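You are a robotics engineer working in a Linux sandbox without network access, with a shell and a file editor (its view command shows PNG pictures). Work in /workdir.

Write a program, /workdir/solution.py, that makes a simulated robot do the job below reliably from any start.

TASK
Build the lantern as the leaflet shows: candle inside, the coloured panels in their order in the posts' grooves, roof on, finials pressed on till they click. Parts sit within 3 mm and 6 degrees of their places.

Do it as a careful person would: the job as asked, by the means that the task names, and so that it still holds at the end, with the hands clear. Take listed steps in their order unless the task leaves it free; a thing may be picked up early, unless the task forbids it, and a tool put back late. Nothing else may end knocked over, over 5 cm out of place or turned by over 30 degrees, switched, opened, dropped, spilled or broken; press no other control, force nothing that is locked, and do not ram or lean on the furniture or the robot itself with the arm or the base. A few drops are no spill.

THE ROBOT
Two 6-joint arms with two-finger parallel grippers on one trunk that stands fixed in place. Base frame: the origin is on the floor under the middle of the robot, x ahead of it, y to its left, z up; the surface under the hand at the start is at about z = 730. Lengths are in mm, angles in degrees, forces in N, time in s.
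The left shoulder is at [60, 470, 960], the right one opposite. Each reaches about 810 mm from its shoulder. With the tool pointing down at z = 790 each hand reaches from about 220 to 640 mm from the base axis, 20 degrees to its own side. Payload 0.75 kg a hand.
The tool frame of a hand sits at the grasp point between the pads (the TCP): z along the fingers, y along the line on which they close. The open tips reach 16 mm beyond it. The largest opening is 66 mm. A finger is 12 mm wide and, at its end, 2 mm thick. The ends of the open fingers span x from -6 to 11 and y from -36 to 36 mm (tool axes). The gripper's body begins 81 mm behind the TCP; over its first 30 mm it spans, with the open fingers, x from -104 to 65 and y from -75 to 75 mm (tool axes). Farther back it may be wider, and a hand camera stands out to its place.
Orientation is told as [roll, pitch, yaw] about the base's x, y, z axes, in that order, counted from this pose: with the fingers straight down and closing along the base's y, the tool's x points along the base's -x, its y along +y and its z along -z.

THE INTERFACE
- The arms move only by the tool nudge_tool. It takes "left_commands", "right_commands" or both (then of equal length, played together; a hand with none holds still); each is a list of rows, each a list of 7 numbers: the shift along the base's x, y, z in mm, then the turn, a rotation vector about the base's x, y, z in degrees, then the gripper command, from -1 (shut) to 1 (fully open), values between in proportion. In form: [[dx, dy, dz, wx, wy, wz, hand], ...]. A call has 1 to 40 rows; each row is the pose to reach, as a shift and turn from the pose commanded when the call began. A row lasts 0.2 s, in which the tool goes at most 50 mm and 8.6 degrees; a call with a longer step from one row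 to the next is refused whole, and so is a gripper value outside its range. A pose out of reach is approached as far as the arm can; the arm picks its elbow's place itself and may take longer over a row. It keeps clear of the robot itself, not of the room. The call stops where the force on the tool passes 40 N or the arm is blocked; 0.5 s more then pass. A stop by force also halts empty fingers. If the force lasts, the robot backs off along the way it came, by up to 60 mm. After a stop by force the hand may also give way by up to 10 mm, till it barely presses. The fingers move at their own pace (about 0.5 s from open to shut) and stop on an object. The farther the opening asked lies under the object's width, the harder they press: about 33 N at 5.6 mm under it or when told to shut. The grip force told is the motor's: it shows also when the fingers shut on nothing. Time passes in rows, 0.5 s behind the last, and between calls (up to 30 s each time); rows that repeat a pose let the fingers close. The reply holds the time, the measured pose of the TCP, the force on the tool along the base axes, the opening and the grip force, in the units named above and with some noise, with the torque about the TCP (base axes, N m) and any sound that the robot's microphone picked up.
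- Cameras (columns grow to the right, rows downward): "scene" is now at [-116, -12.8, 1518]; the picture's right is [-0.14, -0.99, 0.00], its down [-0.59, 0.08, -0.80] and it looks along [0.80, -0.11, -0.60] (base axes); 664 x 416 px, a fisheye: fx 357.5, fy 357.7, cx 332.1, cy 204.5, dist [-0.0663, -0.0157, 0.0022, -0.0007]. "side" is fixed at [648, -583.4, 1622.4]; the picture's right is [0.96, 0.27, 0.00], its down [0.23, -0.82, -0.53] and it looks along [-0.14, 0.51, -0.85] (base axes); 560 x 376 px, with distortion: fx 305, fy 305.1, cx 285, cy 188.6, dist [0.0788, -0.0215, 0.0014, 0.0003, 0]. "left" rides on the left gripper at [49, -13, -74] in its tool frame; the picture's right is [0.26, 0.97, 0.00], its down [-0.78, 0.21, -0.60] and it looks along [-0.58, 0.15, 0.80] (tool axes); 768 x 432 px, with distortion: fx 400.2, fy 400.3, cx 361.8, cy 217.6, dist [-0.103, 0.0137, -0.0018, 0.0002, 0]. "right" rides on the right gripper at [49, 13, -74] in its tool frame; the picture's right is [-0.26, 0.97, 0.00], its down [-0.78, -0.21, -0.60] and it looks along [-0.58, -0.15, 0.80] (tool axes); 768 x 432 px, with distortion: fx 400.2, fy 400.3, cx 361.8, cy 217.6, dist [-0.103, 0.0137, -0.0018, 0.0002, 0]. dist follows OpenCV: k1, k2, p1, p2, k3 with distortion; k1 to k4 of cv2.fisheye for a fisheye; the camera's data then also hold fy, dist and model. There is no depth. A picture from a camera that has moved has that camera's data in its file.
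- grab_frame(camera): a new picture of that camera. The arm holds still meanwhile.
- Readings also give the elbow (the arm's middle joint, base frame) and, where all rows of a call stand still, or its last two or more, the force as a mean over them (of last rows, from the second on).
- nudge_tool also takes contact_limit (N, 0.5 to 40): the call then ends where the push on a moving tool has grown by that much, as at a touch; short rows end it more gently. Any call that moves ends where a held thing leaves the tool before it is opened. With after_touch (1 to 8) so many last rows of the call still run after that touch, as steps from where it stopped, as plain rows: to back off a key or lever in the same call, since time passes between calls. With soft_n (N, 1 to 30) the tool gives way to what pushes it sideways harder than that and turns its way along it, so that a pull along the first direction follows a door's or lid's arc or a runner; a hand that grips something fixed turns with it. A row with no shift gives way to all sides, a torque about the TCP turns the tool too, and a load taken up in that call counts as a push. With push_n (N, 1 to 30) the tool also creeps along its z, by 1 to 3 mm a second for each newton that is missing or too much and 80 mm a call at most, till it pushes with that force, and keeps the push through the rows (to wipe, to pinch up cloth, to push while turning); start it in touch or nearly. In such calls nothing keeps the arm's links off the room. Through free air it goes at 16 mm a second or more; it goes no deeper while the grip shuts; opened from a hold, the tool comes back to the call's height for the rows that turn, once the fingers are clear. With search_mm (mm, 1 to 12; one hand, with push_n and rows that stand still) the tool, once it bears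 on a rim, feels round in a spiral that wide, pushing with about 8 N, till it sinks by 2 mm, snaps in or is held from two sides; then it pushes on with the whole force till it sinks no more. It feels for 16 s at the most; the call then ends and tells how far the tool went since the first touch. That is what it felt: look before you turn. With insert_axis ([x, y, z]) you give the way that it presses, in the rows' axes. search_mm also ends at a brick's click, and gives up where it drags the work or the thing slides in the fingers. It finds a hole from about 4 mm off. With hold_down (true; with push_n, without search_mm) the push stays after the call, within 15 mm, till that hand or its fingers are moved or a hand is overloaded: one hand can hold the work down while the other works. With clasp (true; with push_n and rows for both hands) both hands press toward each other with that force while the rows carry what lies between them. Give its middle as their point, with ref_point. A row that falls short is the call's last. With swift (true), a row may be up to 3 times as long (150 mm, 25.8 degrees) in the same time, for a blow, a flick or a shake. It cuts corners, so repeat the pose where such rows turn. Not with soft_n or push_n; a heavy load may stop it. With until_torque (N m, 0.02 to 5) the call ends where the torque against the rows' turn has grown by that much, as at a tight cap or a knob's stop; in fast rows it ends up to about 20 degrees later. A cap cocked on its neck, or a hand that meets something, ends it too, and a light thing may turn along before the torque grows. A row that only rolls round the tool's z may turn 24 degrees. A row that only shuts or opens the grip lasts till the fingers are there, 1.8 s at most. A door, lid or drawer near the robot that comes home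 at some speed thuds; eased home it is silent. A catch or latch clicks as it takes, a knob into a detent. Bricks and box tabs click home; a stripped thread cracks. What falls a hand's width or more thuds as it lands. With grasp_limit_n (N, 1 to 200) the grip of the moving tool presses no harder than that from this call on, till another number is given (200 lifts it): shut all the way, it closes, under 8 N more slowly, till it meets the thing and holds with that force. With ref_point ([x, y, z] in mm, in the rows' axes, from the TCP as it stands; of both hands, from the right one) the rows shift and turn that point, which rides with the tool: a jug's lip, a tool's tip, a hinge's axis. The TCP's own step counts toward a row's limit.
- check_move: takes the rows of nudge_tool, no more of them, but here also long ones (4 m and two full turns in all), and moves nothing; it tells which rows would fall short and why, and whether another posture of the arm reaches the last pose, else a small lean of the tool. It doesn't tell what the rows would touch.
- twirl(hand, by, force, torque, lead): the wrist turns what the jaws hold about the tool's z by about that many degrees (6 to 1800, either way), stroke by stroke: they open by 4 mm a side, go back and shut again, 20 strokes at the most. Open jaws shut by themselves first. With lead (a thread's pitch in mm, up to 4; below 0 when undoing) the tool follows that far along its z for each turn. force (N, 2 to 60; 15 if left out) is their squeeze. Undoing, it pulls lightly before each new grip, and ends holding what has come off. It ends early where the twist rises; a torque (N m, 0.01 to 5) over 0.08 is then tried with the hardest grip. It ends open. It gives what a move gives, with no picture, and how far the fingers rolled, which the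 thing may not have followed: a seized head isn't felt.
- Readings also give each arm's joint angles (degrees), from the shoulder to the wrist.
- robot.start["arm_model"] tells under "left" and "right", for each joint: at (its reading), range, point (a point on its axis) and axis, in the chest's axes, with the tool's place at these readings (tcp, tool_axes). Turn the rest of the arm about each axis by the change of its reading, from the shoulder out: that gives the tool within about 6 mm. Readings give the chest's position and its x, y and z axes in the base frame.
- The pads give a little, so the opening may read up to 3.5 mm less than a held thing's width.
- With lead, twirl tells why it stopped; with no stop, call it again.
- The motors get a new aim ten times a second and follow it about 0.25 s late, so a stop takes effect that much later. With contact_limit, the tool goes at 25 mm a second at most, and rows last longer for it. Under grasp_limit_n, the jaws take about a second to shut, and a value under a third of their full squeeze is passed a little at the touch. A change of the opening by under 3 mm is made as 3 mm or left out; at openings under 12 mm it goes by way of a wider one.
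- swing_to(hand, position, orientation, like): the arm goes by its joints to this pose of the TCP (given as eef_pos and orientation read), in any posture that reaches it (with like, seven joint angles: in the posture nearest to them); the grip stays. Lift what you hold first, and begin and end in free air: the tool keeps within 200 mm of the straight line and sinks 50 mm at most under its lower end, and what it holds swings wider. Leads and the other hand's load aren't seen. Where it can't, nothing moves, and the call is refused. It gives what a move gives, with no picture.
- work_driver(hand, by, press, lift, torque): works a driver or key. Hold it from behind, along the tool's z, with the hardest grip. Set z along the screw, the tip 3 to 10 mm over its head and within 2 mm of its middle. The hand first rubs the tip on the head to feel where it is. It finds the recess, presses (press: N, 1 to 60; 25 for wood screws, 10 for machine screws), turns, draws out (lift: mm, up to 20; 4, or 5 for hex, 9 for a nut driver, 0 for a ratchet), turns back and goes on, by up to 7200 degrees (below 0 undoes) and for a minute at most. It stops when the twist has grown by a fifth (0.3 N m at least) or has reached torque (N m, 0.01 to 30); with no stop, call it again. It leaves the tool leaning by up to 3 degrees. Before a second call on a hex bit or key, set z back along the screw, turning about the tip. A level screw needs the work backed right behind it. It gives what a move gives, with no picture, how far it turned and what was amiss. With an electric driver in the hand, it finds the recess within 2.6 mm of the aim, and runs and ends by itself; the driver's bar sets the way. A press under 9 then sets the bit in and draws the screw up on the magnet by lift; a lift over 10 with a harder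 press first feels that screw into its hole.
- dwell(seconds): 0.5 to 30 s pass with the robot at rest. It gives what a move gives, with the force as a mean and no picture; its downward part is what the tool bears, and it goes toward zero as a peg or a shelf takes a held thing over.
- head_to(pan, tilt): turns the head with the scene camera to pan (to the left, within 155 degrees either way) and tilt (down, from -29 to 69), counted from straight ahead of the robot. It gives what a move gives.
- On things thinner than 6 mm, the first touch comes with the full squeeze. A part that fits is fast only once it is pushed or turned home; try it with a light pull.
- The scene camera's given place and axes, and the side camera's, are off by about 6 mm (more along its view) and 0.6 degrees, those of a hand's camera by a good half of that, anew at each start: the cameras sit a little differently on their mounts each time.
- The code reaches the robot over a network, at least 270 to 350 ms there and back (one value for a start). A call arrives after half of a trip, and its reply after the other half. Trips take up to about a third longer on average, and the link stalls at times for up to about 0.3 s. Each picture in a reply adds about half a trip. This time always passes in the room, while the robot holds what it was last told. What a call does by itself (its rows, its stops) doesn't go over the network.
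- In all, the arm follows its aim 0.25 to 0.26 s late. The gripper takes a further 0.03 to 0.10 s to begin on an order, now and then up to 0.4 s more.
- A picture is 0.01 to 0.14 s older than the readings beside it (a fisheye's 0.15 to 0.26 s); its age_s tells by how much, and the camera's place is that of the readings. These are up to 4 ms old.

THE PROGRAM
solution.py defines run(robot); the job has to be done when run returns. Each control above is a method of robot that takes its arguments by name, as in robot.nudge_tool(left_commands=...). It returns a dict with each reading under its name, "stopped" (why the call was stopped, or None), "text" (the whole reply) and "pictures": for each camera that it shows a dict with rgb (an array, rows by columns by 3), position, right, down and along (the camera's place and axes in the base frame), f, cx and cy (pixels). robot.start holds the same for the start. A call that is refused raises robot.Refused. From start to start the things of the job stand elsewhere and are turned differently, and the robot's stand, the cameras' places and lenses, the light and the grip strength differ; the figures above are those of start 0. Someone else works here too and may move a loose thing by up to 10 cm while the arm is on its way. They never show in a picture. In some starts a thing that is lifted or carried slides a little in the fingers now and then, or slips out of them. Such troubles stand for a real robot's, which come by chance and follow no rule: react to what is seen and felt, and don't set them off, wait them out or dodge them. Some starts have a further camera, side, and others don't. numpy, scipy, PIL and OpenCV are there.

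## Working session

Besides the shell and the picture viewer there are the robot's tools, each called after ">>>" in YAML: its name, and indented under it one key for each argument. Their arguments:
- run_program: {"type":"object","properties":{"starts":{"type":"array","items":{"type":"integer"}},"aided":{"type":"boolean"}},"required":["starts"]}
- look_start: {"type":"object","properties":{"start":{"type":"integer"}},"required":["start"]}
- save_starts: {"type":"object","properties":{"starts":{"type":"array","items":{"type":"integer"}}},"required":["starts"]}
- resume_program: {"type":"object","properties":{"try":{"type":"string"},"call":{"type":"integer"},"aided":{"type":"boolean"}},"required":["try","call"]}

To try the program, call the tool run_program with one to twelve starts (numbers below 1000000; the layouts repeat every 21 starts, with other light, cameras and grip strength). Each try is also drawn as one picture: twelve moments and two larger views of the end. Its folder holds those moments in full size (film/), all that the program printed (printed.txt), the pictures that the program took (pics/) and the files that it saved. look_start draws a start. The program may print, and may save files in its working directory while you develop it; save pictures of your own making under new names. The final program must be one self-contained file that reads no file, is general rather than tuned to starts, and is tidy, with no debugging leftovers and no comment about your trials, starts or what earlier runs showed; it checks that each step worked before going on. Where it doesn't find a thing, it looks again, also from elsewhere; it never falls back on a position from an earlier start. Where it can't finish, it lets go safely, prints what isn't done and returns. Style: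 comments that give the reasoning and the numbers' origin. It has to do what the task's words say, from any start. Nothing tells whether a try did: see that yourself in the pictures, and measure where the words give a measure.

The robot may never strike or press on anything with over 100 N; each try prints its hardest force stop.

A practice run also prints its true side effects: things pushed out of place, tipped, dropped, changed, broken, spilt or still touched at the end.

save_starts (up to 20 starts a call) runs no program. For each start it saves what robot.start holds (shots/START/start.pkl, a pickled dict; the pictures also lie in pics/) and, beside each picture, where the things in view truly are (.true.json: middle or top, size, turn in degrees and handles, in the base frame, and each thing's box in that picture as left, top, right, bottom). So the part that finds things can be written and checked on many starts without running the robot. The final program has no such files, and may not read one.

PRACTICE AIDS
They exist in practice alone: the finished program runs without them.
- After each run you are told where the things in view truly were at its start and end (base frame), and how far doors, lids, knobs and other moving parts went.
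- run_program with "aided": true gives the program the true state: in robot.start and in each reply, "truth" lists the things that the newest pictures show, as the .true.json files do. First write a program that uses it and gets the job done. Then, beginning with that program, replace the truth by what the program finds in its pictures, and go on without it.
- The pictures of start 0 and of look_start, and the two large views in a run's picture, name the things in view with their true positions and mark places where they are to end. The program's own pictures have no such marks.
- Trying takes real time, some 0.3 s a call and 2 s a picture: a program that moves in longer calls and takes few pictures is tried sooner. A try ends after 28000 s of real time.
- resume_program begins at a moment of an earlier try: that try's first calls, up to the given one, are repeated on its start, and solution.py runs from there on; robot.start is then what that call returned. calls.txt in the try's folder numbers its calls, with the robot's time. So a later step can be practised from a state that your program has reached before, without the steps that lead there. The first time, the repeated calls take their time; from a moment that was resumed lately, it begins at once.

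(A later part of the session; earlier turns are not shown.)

```bash
cd /workdir && cat src/p6_skills.py
```

```text
# ---------------------------------------------------------------------------
# Taking a part and setting it in
# ---------------------------------------------------------------------------

PADS = shift(2, 0, 10)   # the fingers' faces part toward their roots, so they grip 7 mm from their ends
STANDOFF = 45            # a grasp begins, and a release ends, this far back along the fingers
ROUND, SQUARE, FLAT = range(0, 360, 15), range(0, 360, 90), (0, 180)


class Kind:
    """How a kind of part is handled.

    width: between the pads. spots: where the pads may lie, the best first. yaws: the hand's turns there.
    feet: the points that go in first. entry: how high above its seat they meet their guides.
    slack: their play there, to each side. clear: how high the part must be to pass everything."""

    def __init__(self, width, spots, yaws, feet=((0, 0, 0),), entry=0, slack=0, clear=0, opening=None):
        self.width, self.spots, self.yaws, self.feet = width, spots, yaws, np.array(feet, float)
        self.entry, self.slack, self.clear = entry, slack, max(entry, clear)
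        self.opening = opening or min(width + 22, OPEN)


# The base is pinched between its middle hole and one side.
BASE = Kind(53, [(0, y, 20) for y in (-40.4, 40.4)] + [(x, 0, 20) for x in (-40.4, 40.4)], SQUARE)
HOLDER = Kind(48, [(0, 0, 26.5)], ROUND, entry=14.2, slack=2)
CANDLE = Kind(38, [(0, 0, 17)], ROUND, entry=7.4, slack=1.2)   # it has 2.3 mm, but is to stand in the middle
POST = Kind(18, [(0, 0, z) for z in (80, 95, 65, 50)], SQUARE, [(0, 0, -TENON)], TENON, 0.7)
PANEL = Kind(4, [(0, 0, 97), (0, 0, 105)], FLAT, [(-PANEL_HALF, 0, 0), (PANEL_HALF, 0, 0)], POST_TOP, 1, PIN_TOP)
ROOF = Kind(22, [(0, 0, 54.5)], ROUND, [(x, y, 0) for x, y in square(PITCH)], PIN_TOP - POST_TOP, 2.5)
FINIAL = Kind(17, [(0, 0, 13)], ROUND, entry=PIN_TOP - POST_TOP - ROOF_PLATE, slack=1.6)
# A finial slides in the grip before it clicks, so it is pressed by both fingertips astride its point.
ASTRIDE = Kind(9, [(0, 0, 33)], ROUND, opening=9)


class Seat:
    """Where a part of this name belongs.

    ideal is its pose on the base; turns about its own axis leave it the same. The parts in the seats
    below guide it. They have play: place() follows their feet, mouth() their upper ends."""

    def __init__(self, name, base, ideal, turns, below=(), place=None, mouth=None):
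        self.name, self.base, self.ideal, self.turns, self.below = name, base, ideal, turns, below
        self.place = place or (lambda: base.world() @ ideal)
        self.mouth, self.part = mouth or self.place, None

    def guides(self):
        return [self.base] + [seat.part for seat in self.below]

    def spin(self, part):
        T = inv(self.place()) @ part.world()
        return min(self.turns, key=lambda spin: norm(untwist(turn(z=-spin) @ T)[3:]))

    def error(self, part):
        """How far the part's middle is beside and above its place, and by what angle the part is off."""
        middle = part.shape.middle()
        T = inv(self.place() @ turn(z=self.spin(part))) @ part.world()
        off = apply(T, middle) - middle
        return norm(off[:2]), off[2], tilt(T) if self.turns == ROUND else norm(untwist(T)[3:])

    def holds(self, part):
        """The task allows 3 mm and 6 degrees. Only the candle's seat has so much play: another part
        that is all the way down, and not wholly beside its guides, is held closer than a picture tells."""
        aside, above, angle = self.error(part)
        return aside < (2.6 if part.kind is CANDLE else 4.5) and abs(above) < 2.7 and angle < 5.5

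    def fill(self, part):
        part.put(self.base, self.ideal @ turn(z=self.spin(part)), SEATED)
        self.part = part


def strain(T, sign):
    """How awkward a pose is: near the end of reach, with the wrist nearly straight or much twisted."""
    q = inverse(T, sign)
    return (max(0, norm(wrist(T) - shoulder(sign)) - 560) / 30 + max(0, 35 - q[4]) / 15
            + (q[3] / 90) ** 2 + (q[5] / 150) ** 2)


def crowding(room, T):
    """A cost for lack of room round the hand at T and on its way there."""
    left = min(room.left(T @ shift(z=-back), floor=TABLE) for back in (0, STANDOFF / 2, STANDOFF))
    return np.inf if left < 1.5 else max(0, 15 - left) / 10


def plan_grasp(rig, part, kind, place, turns):
    """The cost, the arm, the hand's pose on the part and the part's turn at place that suit both ends best."""
    source, options = part.world(), []
    for (rank, spot), yaw, lean in itertools.product(enumerate(kind.spots), kind.yaws, range(0, 61, 5)):
        grasp = hand_pose(spot, yaw, lean) @ inv(PADS)
        take = source @ grasp
        # The pads must close level, and toward the part's axis.
        if abs(take[2, 1]) < 0.2 and abs(grasp[:2, 1] @ (-spot[1], spot[0])) < 1:
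            options += [(lean / 25 + rank / 8 + strain(take, arm.sign), arm, grasp) for arm in rig.arms
                        if reachable(take, arm.sign) and reachable(shift(z=20) @ take, arm.sign)]
    rooms = {arm: Room(rig, arm, kind.opening, [part], hands=False) for arm in rig.arms}
    best = np.inf, None, None, None
    for cost, arm, grasp in sorted(options, key=lambda o: o[0]):
        if cost > best[0]:
            break
        puts = [(cost + strain(shift(z=kind.clear) @ put, arm.sign), spin, put)
                for spin in turns for put in [place @ turn(z=spin) @ grasp]]
        tight = functools.cache(lambda: crowding(rooms[arm], source @ grasp))
        for total, spin, put in sorted(puts, key=lambda p: p[0]):
            if (total < best[0] and all(reachable(shift(z=up) @ put, arm.sign) for up in (0, kind.clear + 15))
                    and total + tight() < best[0]):
                best = min(best, (total + tight() + crowding(rooms[arm], put), arm, grasp, spin), key=lambda b: b[0])
    return best


def reach(rig, arm, part, grasp, opening):
    """Bring the hand to grasp on the part, with a last look on the way."""
    rig.travel(arm, part.world() @ grasp @ shift(z=-STANDOFF), opening)
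    part.doubt((1.5, 1.5, 0.3, 0.3, 0.3, 0.5))
    if rig.look(arm, part) == [False]:
        raise Missing(part)
    for back, within in (STANDOFF - 10, 2), (12, 1.5), (0, 0.9):
        goal = part.world() @ grasp @ shift(z=-back)
        arm.follow(goal, 8)
        arm.settle(goal, within)


def grip(rig, arm, part, grasp):
    reach(rig, arm, part, grasp, part.kind.opening)
    local = inv(arm.world()) @ part.world()
    arm.open(0)
    # The pads turn the part's faces onto theirs and centre it.
    local = PADS @ turn(*np.cross((local @ grasp)[:3, 1], (0, 1, 0)) / DEG) @ inv(PADS) @ local
    local = shift(y=-(local @ grasp @ PADS)[1, 3]) @ local
    part.put(arm, local, (1.5, 0.5, 1.5, 1, 1.5, 0.5), inv(local) @ PADS)
    check_grip(arm, part)


def check_grip(arm, part):
    # The pads give, so the opening reads up to 3.5 mm under the width.
    if not max(part.kind.width - 3.7, 1) < arm.opening < part.kind.width + 4:
        raise Missing(part)


def let_go(arm, part, parent):
    arm.follow(arm.world(), touching=True)   # takes the load off, so that the hand doesn't jump
    part.put(parent, inv(parent.world()) @ part.world() if parent else part.world(), (1, 1, 1.5, 1.5, 1.5, 1.5))
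    arm.open(part.kind.opening - 4)
    arm.follow(arm.world() @ shift(z=-STANDOFF), 6, touching=True)


def press(rig, finial):
    """Push a finial down till it is heard to click, or the robot stops at its 40 N."""
    _, arm, grasp, _ = plan_grasp(rig, finial, ASTRIDE, finial.world(), [0])
    if not arm:
        raise Trouble("no hand can press the finial")
    rig.rest(rig.other(arm))
    reach(rig, arm, finial, grasp, ASTRIDE.opening)
    free, clicks, spot = arm.command(), rig.clicks, (finial.world() @ grasp @ PADS)[:3, 3]
    for _ in range(25):
        off = spot - (arm.world() @ PADS)[:3, 3]
        if rig.clicks > clicks or off[2] > 12 or norm(off[:2]) > 5:
            break   # done, or the fingers are not on it
        # The arm gives about a millimetre for each newton, and not straight up. The loose posts would
        # lean with it, so the fingers are steered back over the pin at each step.
        if not arm.send([shift(*0.6 * off[:2], -4) @ arm.command()]):
            break
    if not rig.reply["stopped"]:
        arm.send(tween(arm.command(), free, 6))
    arm.follow(shift(z=STANDOFF) @ arm.world(), 6, touching=True)


class Fitting:
    """One hand sets the part that it holds into its seat, while the other one watches."""

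    def __init__(self, rig, arm, part, seat, spin):
        self.rig, self.arm, self.part, self.seat, self.spin = rig, arm, part, seat, spin
        self.kind, self.observer, self.watched_from = part.kind, rig.other(arm), None
        self.target, self.source = seat.mouth, part.world()
        # A turn is worth mending when it takes up half of the feet's play.
        self.angle = min(1.2, 0.45 * self.kind.slack / (norm(self.kind.feet[0, :2]) + 1) / DEG)

    def goal(self, up=0):
        return shift(z=up) @ self.target() @ turn(z=self.spin)

    def tool(self, up):
        return self.goal(up) @ inv(self.part.local())

    def feet(self):
        """How far each foot is from its place in the seat."""
        return apply(self.part.world(), self.kind.feet) - apply(self.goal(), self.kind.feet)

    def height(self):
        return self.feet()[:, 2].max()

    def aside(self):
        return norm(self.feet()[:, :2], axis=1).max()

    def watch(self):
        """Bring the free hand to a place on its own side, across its last line of sight."""
        sign, last = self.observer.sign, self.watched_from

        def liking(yaw):
            wish = abs(yaw + 50 * sign) / 60 if last is None else 3 * abs(np.cos((yaw - last) * DEG))
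            return wish + max(0, abs(yaw + 85 * sign) - 55) / 5

        marks = np.vstack([apply(self.goal(self.kind.entry + up), self.kind.feet + aside)
                           for up in (3, 15) for aside in 6 * circle(4)])
        self.rig.face(self.observer, marks, 230, 25, liking, [self.part, self.seat.guides()[0]])
        self.watched_from = heading(-self.observer.world()[:3, 0])

    def look(self, touched=False):
        """Measure the part against its guides. It may have slid along the pads or turned on them."""
        rig, part, pads, guides = self.rig, self.part, inv(self.part.local()) @ PADS, self.seat.guides()
        check_grip(self.arm, part)
        part.doubt(np.array((0.5, 0.1, 0.5, 0.3, 0.5, 0.1)) * (3 if touched else 1), pads)
        if touched:
            guides[0].doubt((1, 1, 0, 0, 0, 0.7))
            for guide in guides[1:]:
                guide.jostle()
        # A hand sees its own panel only edge on.
        views = [rig.picture(arm) for arm in (self.observer, self.arm)[:1 if self.kind is PANEL else 2]]
        seen = [rig.seek(views, guide, SEATED * (2, 2, 1, 0, 0, 1) if guide is guides[0] else 1.5 * SEATED) for guide in guides]
        if not any(seen) and seen[0] is False:
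            raise Missing(guides[0])
        if not rig.seek(views, part, (5, 0.5, 5, 2, 6, 1), pads):
            raise Trouble(f"the {part.name} is not seen in the fingers")

    def steer(self, down):
        """One step onto the line above the seat, and down by so much."""
        error = offset(self.part.world(), self.goal())
        error[2] = -down
        self.arm.correct(error, (self.arm.read @ self.part.local())[:3, 3], self.angle)

    def hover(self):
        """Come to 4 mm above the guides, always from above, so that the joints' friction is known."""
        arm, kind, tip = self.arm, self.kind, self.part.local
        arm.follow(self.tool(kind.clear + 10), 5)
        arm.settle(self.goal(kind.clear + 10), 1.5, tip=tip())
        if kind.clear > kind.entry:
            self.look()
            arm.settle(self.goal(kind.clear + 6), 1, tip=tip())
        arm.follow(self.tool(kind.entry + 4), 3)
        self.look()

    def peck(self):
        """Aim, and go down till the feet are in or the hand leans on them with a few newtons."""
        kind = self.kind
        for _ in range(10):
            if self.aside() < 0.55 * kind.slack and self.height() < kind.entry + 3.5:
                break
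            self.steer(np.clip(self.height() - kind.entry - 2.5, -1, 1.5))
        unspent = 0
        while unspent < 4 and self.height() > kind.entry - 4:
            before = self.height()
            self.steer(3)
            unspent += 3 - min(before - self.height(), 3)

    def rub(self):
        """Spirals on the rim, each centred anew, since the soft wrist lets the tenon drift."""
        for radius in 2, 3, 3, 4:
            if self.height() < self.kind.entry - 2.5:
                break
            centre = shift(*-self.feet()[0, :2], -0.5) @ self.arm.command()
            self.arm.send([shift(*radius * (1 - k / 20) * circle(8)[k % 8]) @ centre for k in range(21)])

    def lift(self):
        """Straight up, out of the rack or the lantern."""
        up = self.kind.clear + 10 - self.height() if self.aside() < 20 else 30
        self.arm.follow(shift(z=max(up, 5)) @ self.arm.world(), 4)
        check_grip(self.arm, self.part)

    def put_back(self):
        """Return the part to where it stood."""
        tool = self.source @ inv(self.part.local())
        self.rig.travel(self.arm, shift(z=30) @ tool)
        for up in 15, 2:
            self.arm.follow(shift(z=up) @ tool, 4)
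            self.arm.settle(shift(z=up) @ tool)
        let_go(self.arm, self.part, None)

    def enter(self):
        kind, self.target, self.watched_from = self.kind, self.seat.mouth, None
        self.rig.travel(self.arm, self.tool(kind.clear + 20))
        self.watch()
        self.look(touched=True)
        for attempt in range(8):
            self.hover()
            if attempt % 2 == 0 and kind.slack <= 1:
                self.watch()
                self.look()
            self.peck()
            if kind is POST:
                self.rub()
            self.look(touched=True)
            if self.height() < kind.entry - 2 and self.aside() < 4:
                return
            self.arm.follow(shift(z=10) @ self.arm.world(), 3, touching=True)
            self.look(touched=True)
        raise Trouble(f"the {self.part.name} did not go in")

    def lower(self):
        """Down the seat's own line: following a post that the part pushes over would push it farther."""
        self.target = self.seat.place
        looked, stalls = self.height(), 0
        while self.height() > 4:
            before = self.height()
            stride = np.clip(before / 3, 3, 9)
            self.steer(stride)
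            stalled = before - self.height() < 0.35 * stride
            if stalled or looked - self.height() > 25:
                self.look(touched=True)
                looked = self.height()
            stalls += stalled
            if stalls > 3:
                raise Trouble(f"the {self.part.name} sticks")
        self.steer(self.height() + 2)
```

```bash
cd /workdir && cat src/p8_job.py
```

```text
# ---------------------------------------------------------------------------
# The job
# ---------------------------------------------------------------------------

SITE = 315, -12   # here both hands reach all of the lantern from above, well clear of the deck


def lantern(base):
    """The seats in the leaflet's order. The base's -x side, toward the robot, is the front."""
    def level(p):
        return pose(base.world()[:3, :3], p)

    def post(x, y):
        # Its grooves face the two neighbouring posts.
        return Seat("post", base, shift(x, y, BASE_TOP) @ turn(z=heading((x, y)) + 135), [0])

    def panel(colour, a, b):
        def between_grooves(A, B, z=0):
            p, q = apply(A, (0, 4, z)), apply(B, (4, 0, z))
            return shift(*(p + q) / 2 - (0, 0, z)) @ turn(z=heading(q - p))
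        return Seat(colour + " panel", base, between_grooves(a.ideal, b.ideal), FLAT, [a, b],
                    lambda: between_grooves(a.part.world(), b.part.world()),
                    lambda: between_grooves(a.part.world(), b.part.world(), POST_TOP))

    def finial(seat):
        up = POST_TOP + ROOF_PLATE + 1
        return Seat("finial", base, seat.ideal @ shift(z=up), ROUND, [roof, seat], lambda: level(seat.part.at(z=up)))

    holder = Seat("holder", base, shift(z=BASE_TOP - HOLDER.entry), ROUND)
    up = HOLDER_TOP - CANDLE.entry
    candle = Seat("candle", base, holder.ideal @ shift(z=up), ROUND, [holder], lambda: level(holder.part.at(z=up)))
    front_right, back_right, back_left, front_left = posts = [post(x, y) for x, y in square(PITCH)]
    # The leaflet reads "red in front, yellow right, green behind, blue left".
    panels = [panel("blue", front_left, back_left), panel("green", back_left, back_right),
              panel("yellow", back_right, front_right), panel("red", front_right, front_left)]
    roof = Seat("roof", base, shift(z=BASE_TOP + POST_TOP), SQUARE, posts,
                mouth=lambda: level(np.mean([s.part.at(z=PIN_TOP) for s in posts], 0) - (0, 0, ROOF.entry)))
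    return [holder, candle, *posts, *panels, roof, *map(finial, posts)]


class Job:
    def __init__(self, robot):
        self.rig = rig = Rig(robot)
        kit = [("base", BASE, base_shape()), ("roof", ROOF, roof_shape()), ("holder", HOLDER, holder_shape()),
               ("candle", CANDLE, candle_shape())]
        kit += [(colour + " panel", PANEL, panel_shape(paint))
                for colour, paint in (("red", RED), ("green", GREEN), ("blue", BLUE), ("yellow", BRASS))]
        kit += 4 * [("post", POST, post_shape())] + 4 * [("finial", FINIAL, finial_shape())]
        rig.parts = [Part(rig.belief, *item) for item in kit]
        self.base = rig.parts[0]
        self.seats = lantern(self.base)
        self.at_site = False
        self.fitting = None

    def loose(self):
        return [p for p in self.rig.parts[1:] if all(seat.part is not p for seat in self.seats)]

    def next_step(self):
        finials = [seat.part for seat in self.seats if seat.part and seat.part.kind is FINIAL]
        empty = [seat for seat in self.seats if not seat.part]
        if not self.at_site:
            return self.fetch_base
        if self.rig.clicks < len(finials):
            return functools.partial(self.press_home, finials)
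        if self.fitting:
            return self.set_in
        if empty:   # like parts may go in any order
            return functools.partial(self.take, [seat for seat in empty if seat.name == empty[0].name])
        return None

    def build(self):
        """Work till all is done (True), or till one step has failed too often."""
        self.rig.rest(*self.rig.arms)
        failures, trouble = 0, None
        while (step := self.next_step()) and failures < 8:
            try:
                if trouble:
                    self.recover(trouble)
                    step = self.next_step()
                trouble, done = None, self.progress()
                step()
                failures *= self.progress() <= done
            except (Trouble, self.rig.robot.Refused) as new:
                print("Trouble:", new)
                failures, trouble = failures + 1, new
        return not step

    def progress(self):
        return self.at_site + sum(bool(seat.part) for seat in self.seats) + self.rig.clicks

    def locate(self, parts):
        """Make sure that the places of these parts are known, and of all others if they can be found."""
        if any(part.lost for part in parts):
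            find(self.rig, sorted(self.rig.parts, key=lambda part: part not in parts))
        for part in parts:
            if part.lost:
                raise Trouble(f"the {part.name} is nowhere to be seen")

    def inspect(self, arm, part, yaw, distance=200, lean=15):
        """Look at a part and its neighbours from close by."""
        rig = self.rig
        rig.face(arm, part.at(*part.shape.middle()), distance, lean, lambda y: abs(y - yaw) / 30, [part])
        view = rig.picture(arm)
        if not rig.see(view, part):
            raise Missing(part)
        for other in self.loose():
            if other is not part and other.known() and not other.guessed and norm(other.at() - part.at()) < 100:
                rig.see(view, other)

    def fetch_base(self):
        """Slide the base to the site, unless it is there. Two looks with each hand also calibrate the arms."""
        rig, base = self.rig, self.base
        self.locate([base])
        goal = shift(*SITE, base.at()[2])
        if norm(offset(base.world(), goal) * (1, 1, 0, 0, 0, 3)) < 30:
            for arm in rig.right, rig.left:
                self.inspect(arm, base, -30 * arm.sign, 240, 10)
                self.inspect(arm, base, -80 * arm.sign, 200, 20)
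                rig.rest(arm)
            self.at_site = True
            return
        _, arm, grasp, _ = plan_grasp(rig, base, BASE, goal, [0])
        if not arm:
            raise Trouble("no hand reaches the base")
        self.inspect(arm, base, -15 * arm.sign, 260, 10)
        self.inspect(arm, base, -45 * arm.sign, 210, 10)
        start = base.world()
        grip(rig, arm, base, grasp)
        corner = shift(x=SITE[0] - start[0, 3]) @ start   # out from between the trays first
        for T in tween(start, corner, 50) + tween(corner, goal, 50):
            arm.follow(T @ inv(base.local()), 10)
            check_grip(arm, base)
        let_go(arm, base, None)
        base.put(None, shift(*base.at()[:2], goal[2, 3]) @ turn(z=heading(base.world()[:3, 0])), (4, 4, 0.5, 0.2, 0.2, 3))

    def plan(self, parts, seats):
        """The easiest move of those that leave the other like parts a good way into the other seats."""
        plans = [[plan_grasp(self.rig, p, p.kind, s.place(), s.turns) for s in seats] for p in parts]
        costs = np.array([[min(plan[0], 20) for plan in row] for row in plans])
        i, j = min(zip(*linear_sum_assignment(costs)), key=lambda ij: costs[ij])
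        part, seat, (_, arm, grasp, spin) = parts[i], seats[j], plans[i][j]
        if not arm and part.kind is POST:   # set it in turned wrongly; from there it can be taken anew
            _, arm, grasp, spin = plan_grasp(self.rig, part, POST, seat.place(), SQUARE)
        if not arm:
            raise Trouble(f"no hand can bring the {part.name} to its place")
        return part, seat, arm, grasp, spin

    def take(self, seats):
        rig = self.rig
        parts = [part for part in self.loose() if part.name == seats[0].name]
        self.locate([self.base] + parts)
        for part in parts:
            if part.guessed:
                read_grooves(rig, part)
        part, seat, arm, grasp, spin = self.plan(parts, seats)
        yaw = heading(-(part.world() @ grasp)[:3, 0])
        rig.rest(rig.other(arm))
        part.doubt((2, 2, 0, 0, 0, 0))   # taking a neighbour may have shifted the tray
        self.inspect(arm, part, yaw - 60 * np.sign(yaw) * (part.kind is PANEL))
        grip(rig, arm, part, grasp)
        self.fitting = Fitting(rig, arm, part, seat, spin)
        self.fitting.lift()

    def set_in(self):
        rig, base, fitting = self.rig, self.base, self.fitting
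        arm, part, seat = fitting.arm, fitting.part, fitting.seat
        self.locate([base])
        fitting.enter()
        fitting.lower()
        let_go(arm, part, base)
        self.fitting = None
        base.doubt((1, 1, 0, 0, 0, 0.7))
        if not rig.look(fitting.observer, *seat.guides(), part)[-1] or not seat.holds(part):
            rig.rest(fitting.observer)
            part.doubt((2, 2, 2, 2, 2, 2))
            self.inspect(arm, part, -45 * arm.sign, 220)
            rig.look(arm, *seat.guides(), part)
            if not seat.holds(part):
                raise Trouble(f"the {part.name} does not sit right")
        seat.fill(part)
        self.latest = part
        rig.rest(arm, fitting.observer)

    def press_home(self, finials):
        """Press the latest finial; if no click comes, it was home already and another one has let go."""
        for finial in sorted(finials, key=lambda p: p is not self.latest):
            press(self.rig, finial)
            if self.rig.clicks >= len(finials):
                return
        raise Trouble("a finial did not click")

    def recover(self, trouble):
        """Get clear of the parts, and forget what has turned out wrong."""
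        missing = trouble.part if isinstance(trouble, Missing) else None
        if self.fitting and self.fitting.part is not missing:
            self.fitting.lift()
        else:
            self.fitting = None
            for arm in self.rig.arms:
                for part in self.rig.borne(arm):
                    let_go(arm, part, None)
        if missing:
            missing.put(None, missing.world(), np.zeros(6))
            missing.lost = True
            for seat in self.seats:
                if seat.part is missing:
                    seat.part = None
            if missing is self.base and not self.fitting and not self.rig.borne(missing):
                self.at_site = False

    def finish(self):
        """Leave nothing in the hands and the hands clear, and tell what is not done."""
        steps = [self.fitting.put_back] if self.fitting else []
        for step in steps + [functools.partial(self.rig.rest, arm) for arm in self.rig.arms]:
            try:
                step()
            except (Trouble, self.rig.robot.Refused) as trouble:
                print("Trouble:", trouble)
        undone = [f"a {seat.name} is not in place" for seat in self.seats if not seat.part]
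        undone += ["not all finials have clicked"] * (self.rig.clicks < 4)
        print("Not done: " + "; ".join(undone) if undone else "The lantern is built.")


def run(robot):
    job = Job(robot)
    job.build()
    job.finish()
```

```bash
cd /workdir && cat src/p1_geometry.py src/p4_belief.py
```

```text
import functools
import itertools

import cv2
import numpy as np
from scipy.linalg import block_diag
from scipy.optimize import linear_sum_assignment
from scipy.spatial import ConvexHull
from scipy.spatial.transform import Rotation


class Trouble(Exception):
    """A step did not work; the text says what was noticed."""


class Missing(Trouble):
    def __init__(self, part):
        super().__init__(f"the {part.name} is not where it was")
        self.part = part


# ---------------------------------------------------------------------------
# Poses: 4 x 4 matrices in mm. Six-vectors hold a shift and a rotation vector.
# ---------------------------------------------------------------------------

DEG = np.pi / 180
norm = np.linalg.norm


def pose(R=None, p=(0, 0, 0)):
    T = np.eye(4)
    T[:3, 3] = p
    if R is not None:
        T[:3, :3] = R
    return T


def shift(x=0, y=0, z=0):
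    return pose(None, (x, y, z))


def turn(x=0, y=0, z=0):
    return pose(cv2.Rodrigues(np.array([x, y, z], float) * DEG)[0])


def inv(T):
    return pose(T[:3, :3].T, -T[:3, 3] @ T[:3, :3])


def apply(T, points):
    return np.asarray(points, float) @ T[:3, :3].T + T[:3, 3]


def rotvec(R):
    w = np.array([R[2, 1] - R[1, 2], R[0, 2] - R[2, 0], R[1, 0] - R[0, 1]]) / 2
    sin, cos = norm(w), (np.trace(R) - 1) / 2
    if cos < -0.9:
        return Rotation.from_matrix(R).as_rotvec(degrees=True)
    return w * np.arctan2(sin, cos) / max(sin, 1e-12) / DEG


def twist(x):
    T = turn(*x[3:6])
    T[:3, 3] = x[:3]
    return T


def untwist(T):
    return np.concatenate([T[:3, 3], rotvec(T[:3, :3])])


def moved(T, d):
    """T shifted along, and turned in place about, the robot's axes."""
    return pose(turn(*d[3:6])[:3, :3] @ T[:3, :3], T[:3, 3] + d[:3])


def offset(A, B):
    """The d for which moved(A, d) is B."""
    return np.concatenate([B[:3, 3] - A[:3, 3], rotvec(B[:3, :3] @ A[:3, :3].T)])


def unit(v):
    return np.asarray(v, float) / (norm(v) + 1e-12)


def heading(v):
    return np.arctan2(v[1], v[0]) / DEG


def tilt(T):
    return np.arccos(np.clip(T[2, 2], -1, 1)) / DEG


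DOWN = np.diag([-1.0, 1, -1, 1])


def hand_pose(p, yaw, lean=0):
    """Fingers down at p, turned by yaw, their tips leaning away from the hand's camera."""
    return shift(*p) @ turn(z=yaw) @ turn(y=-lean) @ DOWN


# ---------------------------------------------------------------------------
# Kinematics. The lengths and ranges are those of robot.start["arm_model"].
# ---------------------------------------------------------------------------

UPPER_ARM, FOREARM, HAND = np.array([59.55, 0, 300]), 300, 200
REACH = 596   # shoulder to wrist; 606 stretched, where small moves cost large joint turns
# Some degrees inside the joints' ranges, and off the straight wrist's singularity. The upper arm
# leans back by 26 degrees at most: nothing is known of the room behind and beside the shoulders.
JOINT_LOW, JOINT_HIGH = np.array([-165, -26, 10, -130, 12, -165]), np.array([165, 66, 170, 130, 120, 165])


def shoulder(sign):
    return np.array([60, 470 * sign, 960.0])


def wrist(T):
    return T[:3, 3] - HAND * T[:3, 2]


def forward(q, sign):
    """The tool's pose at joint angles q, and the joints' places and axes."""
    R, p, places, axes = np.eye(3), shoulder(sign), [], []
    links = (0, 0, 0), UPPER_ARM, (0, 0, FOREARM), (0, 0, 0), (0, 0, HAND), (0, 0, 0)
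    for angle, rolls, link in zip(q, (1, 0, 0, 1, 0, 1), links):
        axis = np.array([0, 0, -sign] if rolls else [0, 1, 0], float)
        places.append(p)
        axes.append(R @ axis)
        R = R @ cv2.Rodrigues(axis * angle * DEG)[0]
        p = p + R @ link
    return pose(R, p), np.array(places), np.array(axes)


def jacobian(q, sign, point=None):
    """Shift of a point that rides with the tool, and the tool's turn, per degree of each joint."""
    T, places, axes = forward(q, sign)
    return np.vstack([np.cross(axes, (T[:3, 3] if point is None else point) - places).T * DEG, axes.T])


def inverse(T, sign):
    """Joint angles for a tool pose, elbow up; beyond reach, those of the stretched arm."""
    w = wrist(T) - shoulder(sign)
    upper, crank = norm(UPPER_ARM), np.arctan2(UPPER_ARM[0], UPPER_ARM[2])
    bend = np.arccos(np.clip((w @ w - upper ** 2 - FOREARM ** 2) / (2 * upper * FOREARM), -1, 1))
    lift = np.arctan2(norm(w[:2]), w[2]) - np.arctan2(FOREARM * np.sin(bend), upper + FOREARM * np.cos(bend))
    M = (turn(z=heading(w)) @ turn(y=(lift + bend) / DEG))[:3, :3].T @ T[:3, :3]
    return np.array([-sign * heading(w), (lift - crank) / DEG, (bend + crank) / DEG,
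                     -sign * heading(M[:, 2]), tilt(M), -sign * heading((-M[2, 0], M[2, 1]))])


def reachable(T, sign, spare=0):
    q = inverse(T, sign)
    return norm(wrist(T) - shoulder(sign)) < REACH - spare and np.all((JOINT_LOW < q) & (q < JOINT_HIGH))


# ---------------------------------------------------------------------------
# What is believed about arms, cameras and parts: one Kalman filter over all
# their errors, so that every picture of a part also calibrates the arm.
# ---------------------------------------------------------------------------

class Belief:
    def __init__(self):
        self.x, self.P = np.zeros(0), np.zeros((0, 0))

    def add(self, sigmas):
        """New unknowns with these standard deviations; returns their numbers."""
        slots = len(self.x) + np.arange(len(sigmas))
        self.x, self.P = np.pad(self.x, (0, len(slots))), np.pad(self.P, (0, len(slots)))
        self.fade(slots, 0, sigmas)
        return slots

    def fade(self, slots, keep, sigmas):
        """Keep a share of what is known about the slots, and add fresh doubt."""
        self.x[slots] *= keep
        self.P[slots] *= keep
        self.P[:, slots] *= keep
        self.P[slots, slots] += np.square(sigmas)

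    def relative(self, a, b):
        """The pose of frame b in frame a, its Jacobian over the unknowns, and its covariance."""
        T, J = inv(a.world()) @ b.world(), np.zeros((6, len(self.x)))
        for i in set(a.chain()) | set(b.chain()):
            self.x[i] += 1e-3
            J[:, i] = untwist(inv(T) @ inv(a.world()) @ b.world()) * 1e3
            self.x[i] -= 1e-3
        return T, J, J @ self.P @ J.T + 1e-6 * np.eye(6)

    def update(self, J, spread, correction, information):
        """Take in a fit that moved a relative pose by correction."""
        PJ = self.P @ J.T
        self.x += PJ @ np.linalg.solve(spread, correction)
        self.P -= PJ @ np.linalg.solve(np.eye(6) + information @ spread, information) @ PJ.T
        self.P = (self.P + self.P.T) / 2


class Frame:
    """A pose on a parent frame (None: the robot's base frame), with an unknown error."""

    def __init__(self, belief, parent=None, nominal=None, sigmas=(0,) * 6):
        self.belief, self.parent = belief, parent
        self.nominal = np.eye(4) if nominal is None else nominal
        self.slots = belief.add(sigmas)

    def local(self):
        return self.nominal @ twist(self.belief.x[self.slots])

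    def world(self):
        return self.parent.world() @ self.local() if self.parent else self.local()

    def chain(self):
        return [*self.slots, *(self.parent.chain() if self.parent else ())]

    def put(self, parent, local, sigmas, about=np.eye(4)):
        """Start afresh from this pose on this parent."""
        self.parent, self.nominal = parent, local
        self.belief.fade(self.slots, 0, np.zeros(6))
        self.doubt(sigmas, about)

    def doubt(self, sigmas, about=np.eye(4)):
        """Allow for shifts along and turns about the axes of a pose in this frame."""
        R = about[:3, :3]
        A = np.block([[R, np.cross(about[:3, 3], R.T).T * DEG], [0 * R, R]]) * sigmas
        self.belief.P[np.ix_(self.slots, self.slots)] += A @ A.T

    def spin(self, angle):
        """Turn the frame about its own z, and keep what is known of its errors."""
        belief, slots, R = self.belief, self.slots, turn(z=angle)
        A = block_diag(R[:3, :3], R[:3, :3])
        belief.x[slots] = belief.x[slots] @ A
        belief.P[:, slots] = belief.P[:, slots] @ A
        belief.P[slots] = A.T @ belief.P[slots]
        self.nominal = self.nominal @ R


SEATED = np.array([0.6, 0.6, 0.3, 1.3, 1.3, 2])   # the play of a part in its seat, as standard deviations


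class Part(Frame):
    def __init__(self, belief, name, kind, shape):
        super().__init__(belief)
        self.name, self.kind, self.shape = name, kind, shape
        self.lost = True
        self.searches = 0     # how often it has been sought
        self.guessed = True   # whether its turn is; that of a post doesn't show from afar

    def known(self):
        """Whether its place is known, and that of the part it sits on."""
        return not (self.lost or isinstance(self.parent, Part) and self.parent.lost)

    def at(self, x=0, y=0, z=0):
        return apply(self.world(), (x, y, z))

    def jostle(self):
        """A touch may have moved it in its seat, though never far from there."""
        self.belief.fade(self.slots, 0.85, np.sqrt(1 - 0.85 ** 2) * SEATED)


# ---------------------------------------------------------------------------
# The arms
# ---------------------------------------------------------------------------

# Half the dead band that friction gives each joint, from slow sweeps to and fro.
# Taken a fifth too small, since too much makes corrections overshoot.
PLAY = np.array([0.14, 0.95, 0.2, 0.04, 0.1, 0.12])
# How the true pose differs from the one read: the joints' zeros, their flex under the
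# hand's weight, a fixed rest, and a rest that wanders as the arm moves.
ZEROS, FLEX = (1.5, 1.5, 1.5, 4, 2, 3), (0, 0.3, 0.3, 0.5, 0.5, 0)
FIXED, WANDER = (3, 3, 3, 0.7, 0.7, 0.7), np.array([0.7, 0.7, 0.7, 0.2, 0.2, 0.2])
MOUNT = 3, 3, 3.5, 0.35, 0.35, 0.35   # a hand camera on its gripper, as the task gives it
OPEN = 66


class Arm(Frame):
    def __init__(self, rig, side):
        super().__init__(rig.belief, sigmas=(*ZEROS, *FLEX, *FIXED, *WANDER))
        self.rig, self.side, self.sign = rig, side, 1 if side == "left" else -1
        self.q = None
        self.refresh()
        self.aim = self.q.copy()    # the joint angles last commanded
        self.lag = np.zeros(6)      # where each joint stands in its dead band
        self.sag = np.zeros(6)      # how far, beyond that, it hangs off its command in free air
        self.grip = 1.0
        self.camera = Frame(rig.belief, self, inv(self.read) @ View(rig.reply["pictures"][side]).told, MOUNT)
        self.mounted = False        # whether the camera's place has been measured against the fingers

    def refresh(self, read=None):
        reply, before = self.rig.reply, self.q
        R = Rotation.from_euler("xyz", reply[self.side + "_orientation"], degrees=True).as_matrix()
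        self.read = pose(R, reply[self.side + "_eef_pos"]) @ DOWN if read is None else read
        self.opening, self.force = reply[self.side + "_opening"], np.array(reply[self.side + "_contact_force"])
        self.q = inverse(self.read, self.sign)
        self.levers = jacobian(self.q, self.sign)[2] / 10
        if before is not None:
            keep = np.exp(-norm(self.q - before) / 30)
            self.belief.fade(self.slots[18:], keep, WANDER * np.sqrt(1 - keep ** 2))

    def truly(self, q, levers):
        x = self.belief.x[self.slots]
        return moved(forward(q + x[:6] + x[6:12] * levers, self.sign)[0], x[12:18] + x[18:])

    def local(self):
        return self.truly(self.q, self.levers)

    def to_read(self, goal):
        """The pose that will be read when the tool truly is at goal."""
        T = goal
        for _ in range(4):
            q = inverse(T, self.sign)
            T = forward(q, self.sign)[0] @ inv(self.truly(q, jacobian(q, self.sign)[2] / 10)) @ goal
        return T

    def command(self):
        return forward(self.aim, self.sign)[0]

    def send(self, aims):
        """Command these poses in turn, in rows that keep under the limits of 50 mm and 8.6 degrees."""
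        poses = [self.command()]
        for T in aims:
            last = poses[-1]
            d = offset(last, T)
            n = int(max(norm(d[:3]) / 45, norm(d[3:]) / 8)) + 1
            poses += [moved(last, d * (k + 1) / n) for k in range(n)]
        for k in range(0, len(poses) - 1, 40):
            rows = [[*map(float, offset(poses[k], T)), self.grip] for T in poses[k + 1:k + 41]]
            self.rig.call("nudge_tool", **{self.side + "_commands": rows})
            self.aim = inverse(poses[k + len(rows)], self.sign)
            if self.rig.reply["stopped"]:
                self.aim, self.lag = self.q.copy(), np.zeros(6)
                # Fingers that only leaned on a thing are also stopped when it leaves them; they go on.
                harmless = "left the tool" in self.rig.reply["stopped"] and not self.rig.borne(self)
                return harmless and self.send(poses[np.argmin([norm(offset(self.read, T)) for T in poses]):])
        return True

    def drive(self, path, touching=False):
        """Go through these joint angles, one a row, each joint's command leading by its dead band.

        While the hand touches something, the sag last seen in free air is used."""
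        if not touching:
            self.sag = self.aim - self.q - self.lag
        lag, aims = self.lag, []
        for k, (a, b) in enumerate(zip([self.q] + path, path)):
            lag = np.clip(lag + (b - a) / 0.1 * PLAY, -PLAY, PLAY)
            aims += [a + self.sag + lag] * (k == 0) + [b + self.sag + lag]
        if not self.send([forward(q, self.sign)[0] for q in aims]):
            raise Trouble(f"the {self.side} arm was stopped ({self.rig.reply['stopped']})")
        self.lag = lag

    def follow(self, goal, speed=10, touching=False):
        """Go straight to this true pose, speed mm a row."""
        self.drive([inverse(T, self.sign) for T in tween(self.read, self.to_read(goal), speed)], touching)

    def step(self, d):
        """Shift and turn the command by d, and keep track of the dead bands."""
        q, aim = self.q, self.aim
        if self.send(tween(self.command(), moved(self.command(), d), 5)):
            went = self.q - q
            lag = np.clip(self.lag + self.aim - aim - went, -PLAY, PLAY)
            self.lag = np.where(np.abs(went) > 0.25, np.sign(went) * PLAY, lag)

    def correct(self, error, point=None, slack=0.6):
        """One step that moves a point riding with the tool by error, a few mm or degrees.

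        Turns come in jumps of half a degree, so the tool is only turned when it is off by slack."""
        J, at_point = jacobian(self.q, self.sign), jacobian(self.q, self.sign, point)
        for axes in 3, 6:
            d = np.zeros(6)
            for _ in range(150):
                push = self.lag + np.linalg.solve(J, d)
                rest = error - at_point @ (push - np.clip(push, -PLAY, PLAY))
                d[:axes] += 0.5 * rest[:axes]
            if norm(rest[3:]) < slack and norm(rest[:3]) < 0.3:
                break
        self.step(d)

    def settle(self, goal, within=1.0, slack=0.8, tip=np.eye(4), tries=5):
        """Correct by the readings till the frame tip of the tool is at goal."""
        for _ in range(tries):
            error = offset(self.world() @ tip, goal)
            if norm(error[:3]) < within and norm(error[3:]) < slack:
                return True
            self.correct(error, (self.read @ tip)[:3, 3], slack)
        return False

    def open(self, width):
        self.grip = float(np.clip(2 * width / OPEN - 1, -1, 1))
        self.send([self.command()] * 2)


def tween(A, B, speed):
    """Poses on the straight way after A up to B, about speed mm apart."""
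    d = offset(A, B)
    n = int(max(norm(d[:3]), 4 * norm(d[3:])) / speed) + 1
    return [moved(A, d * (k + 1) / n) for k in range(n)]
```

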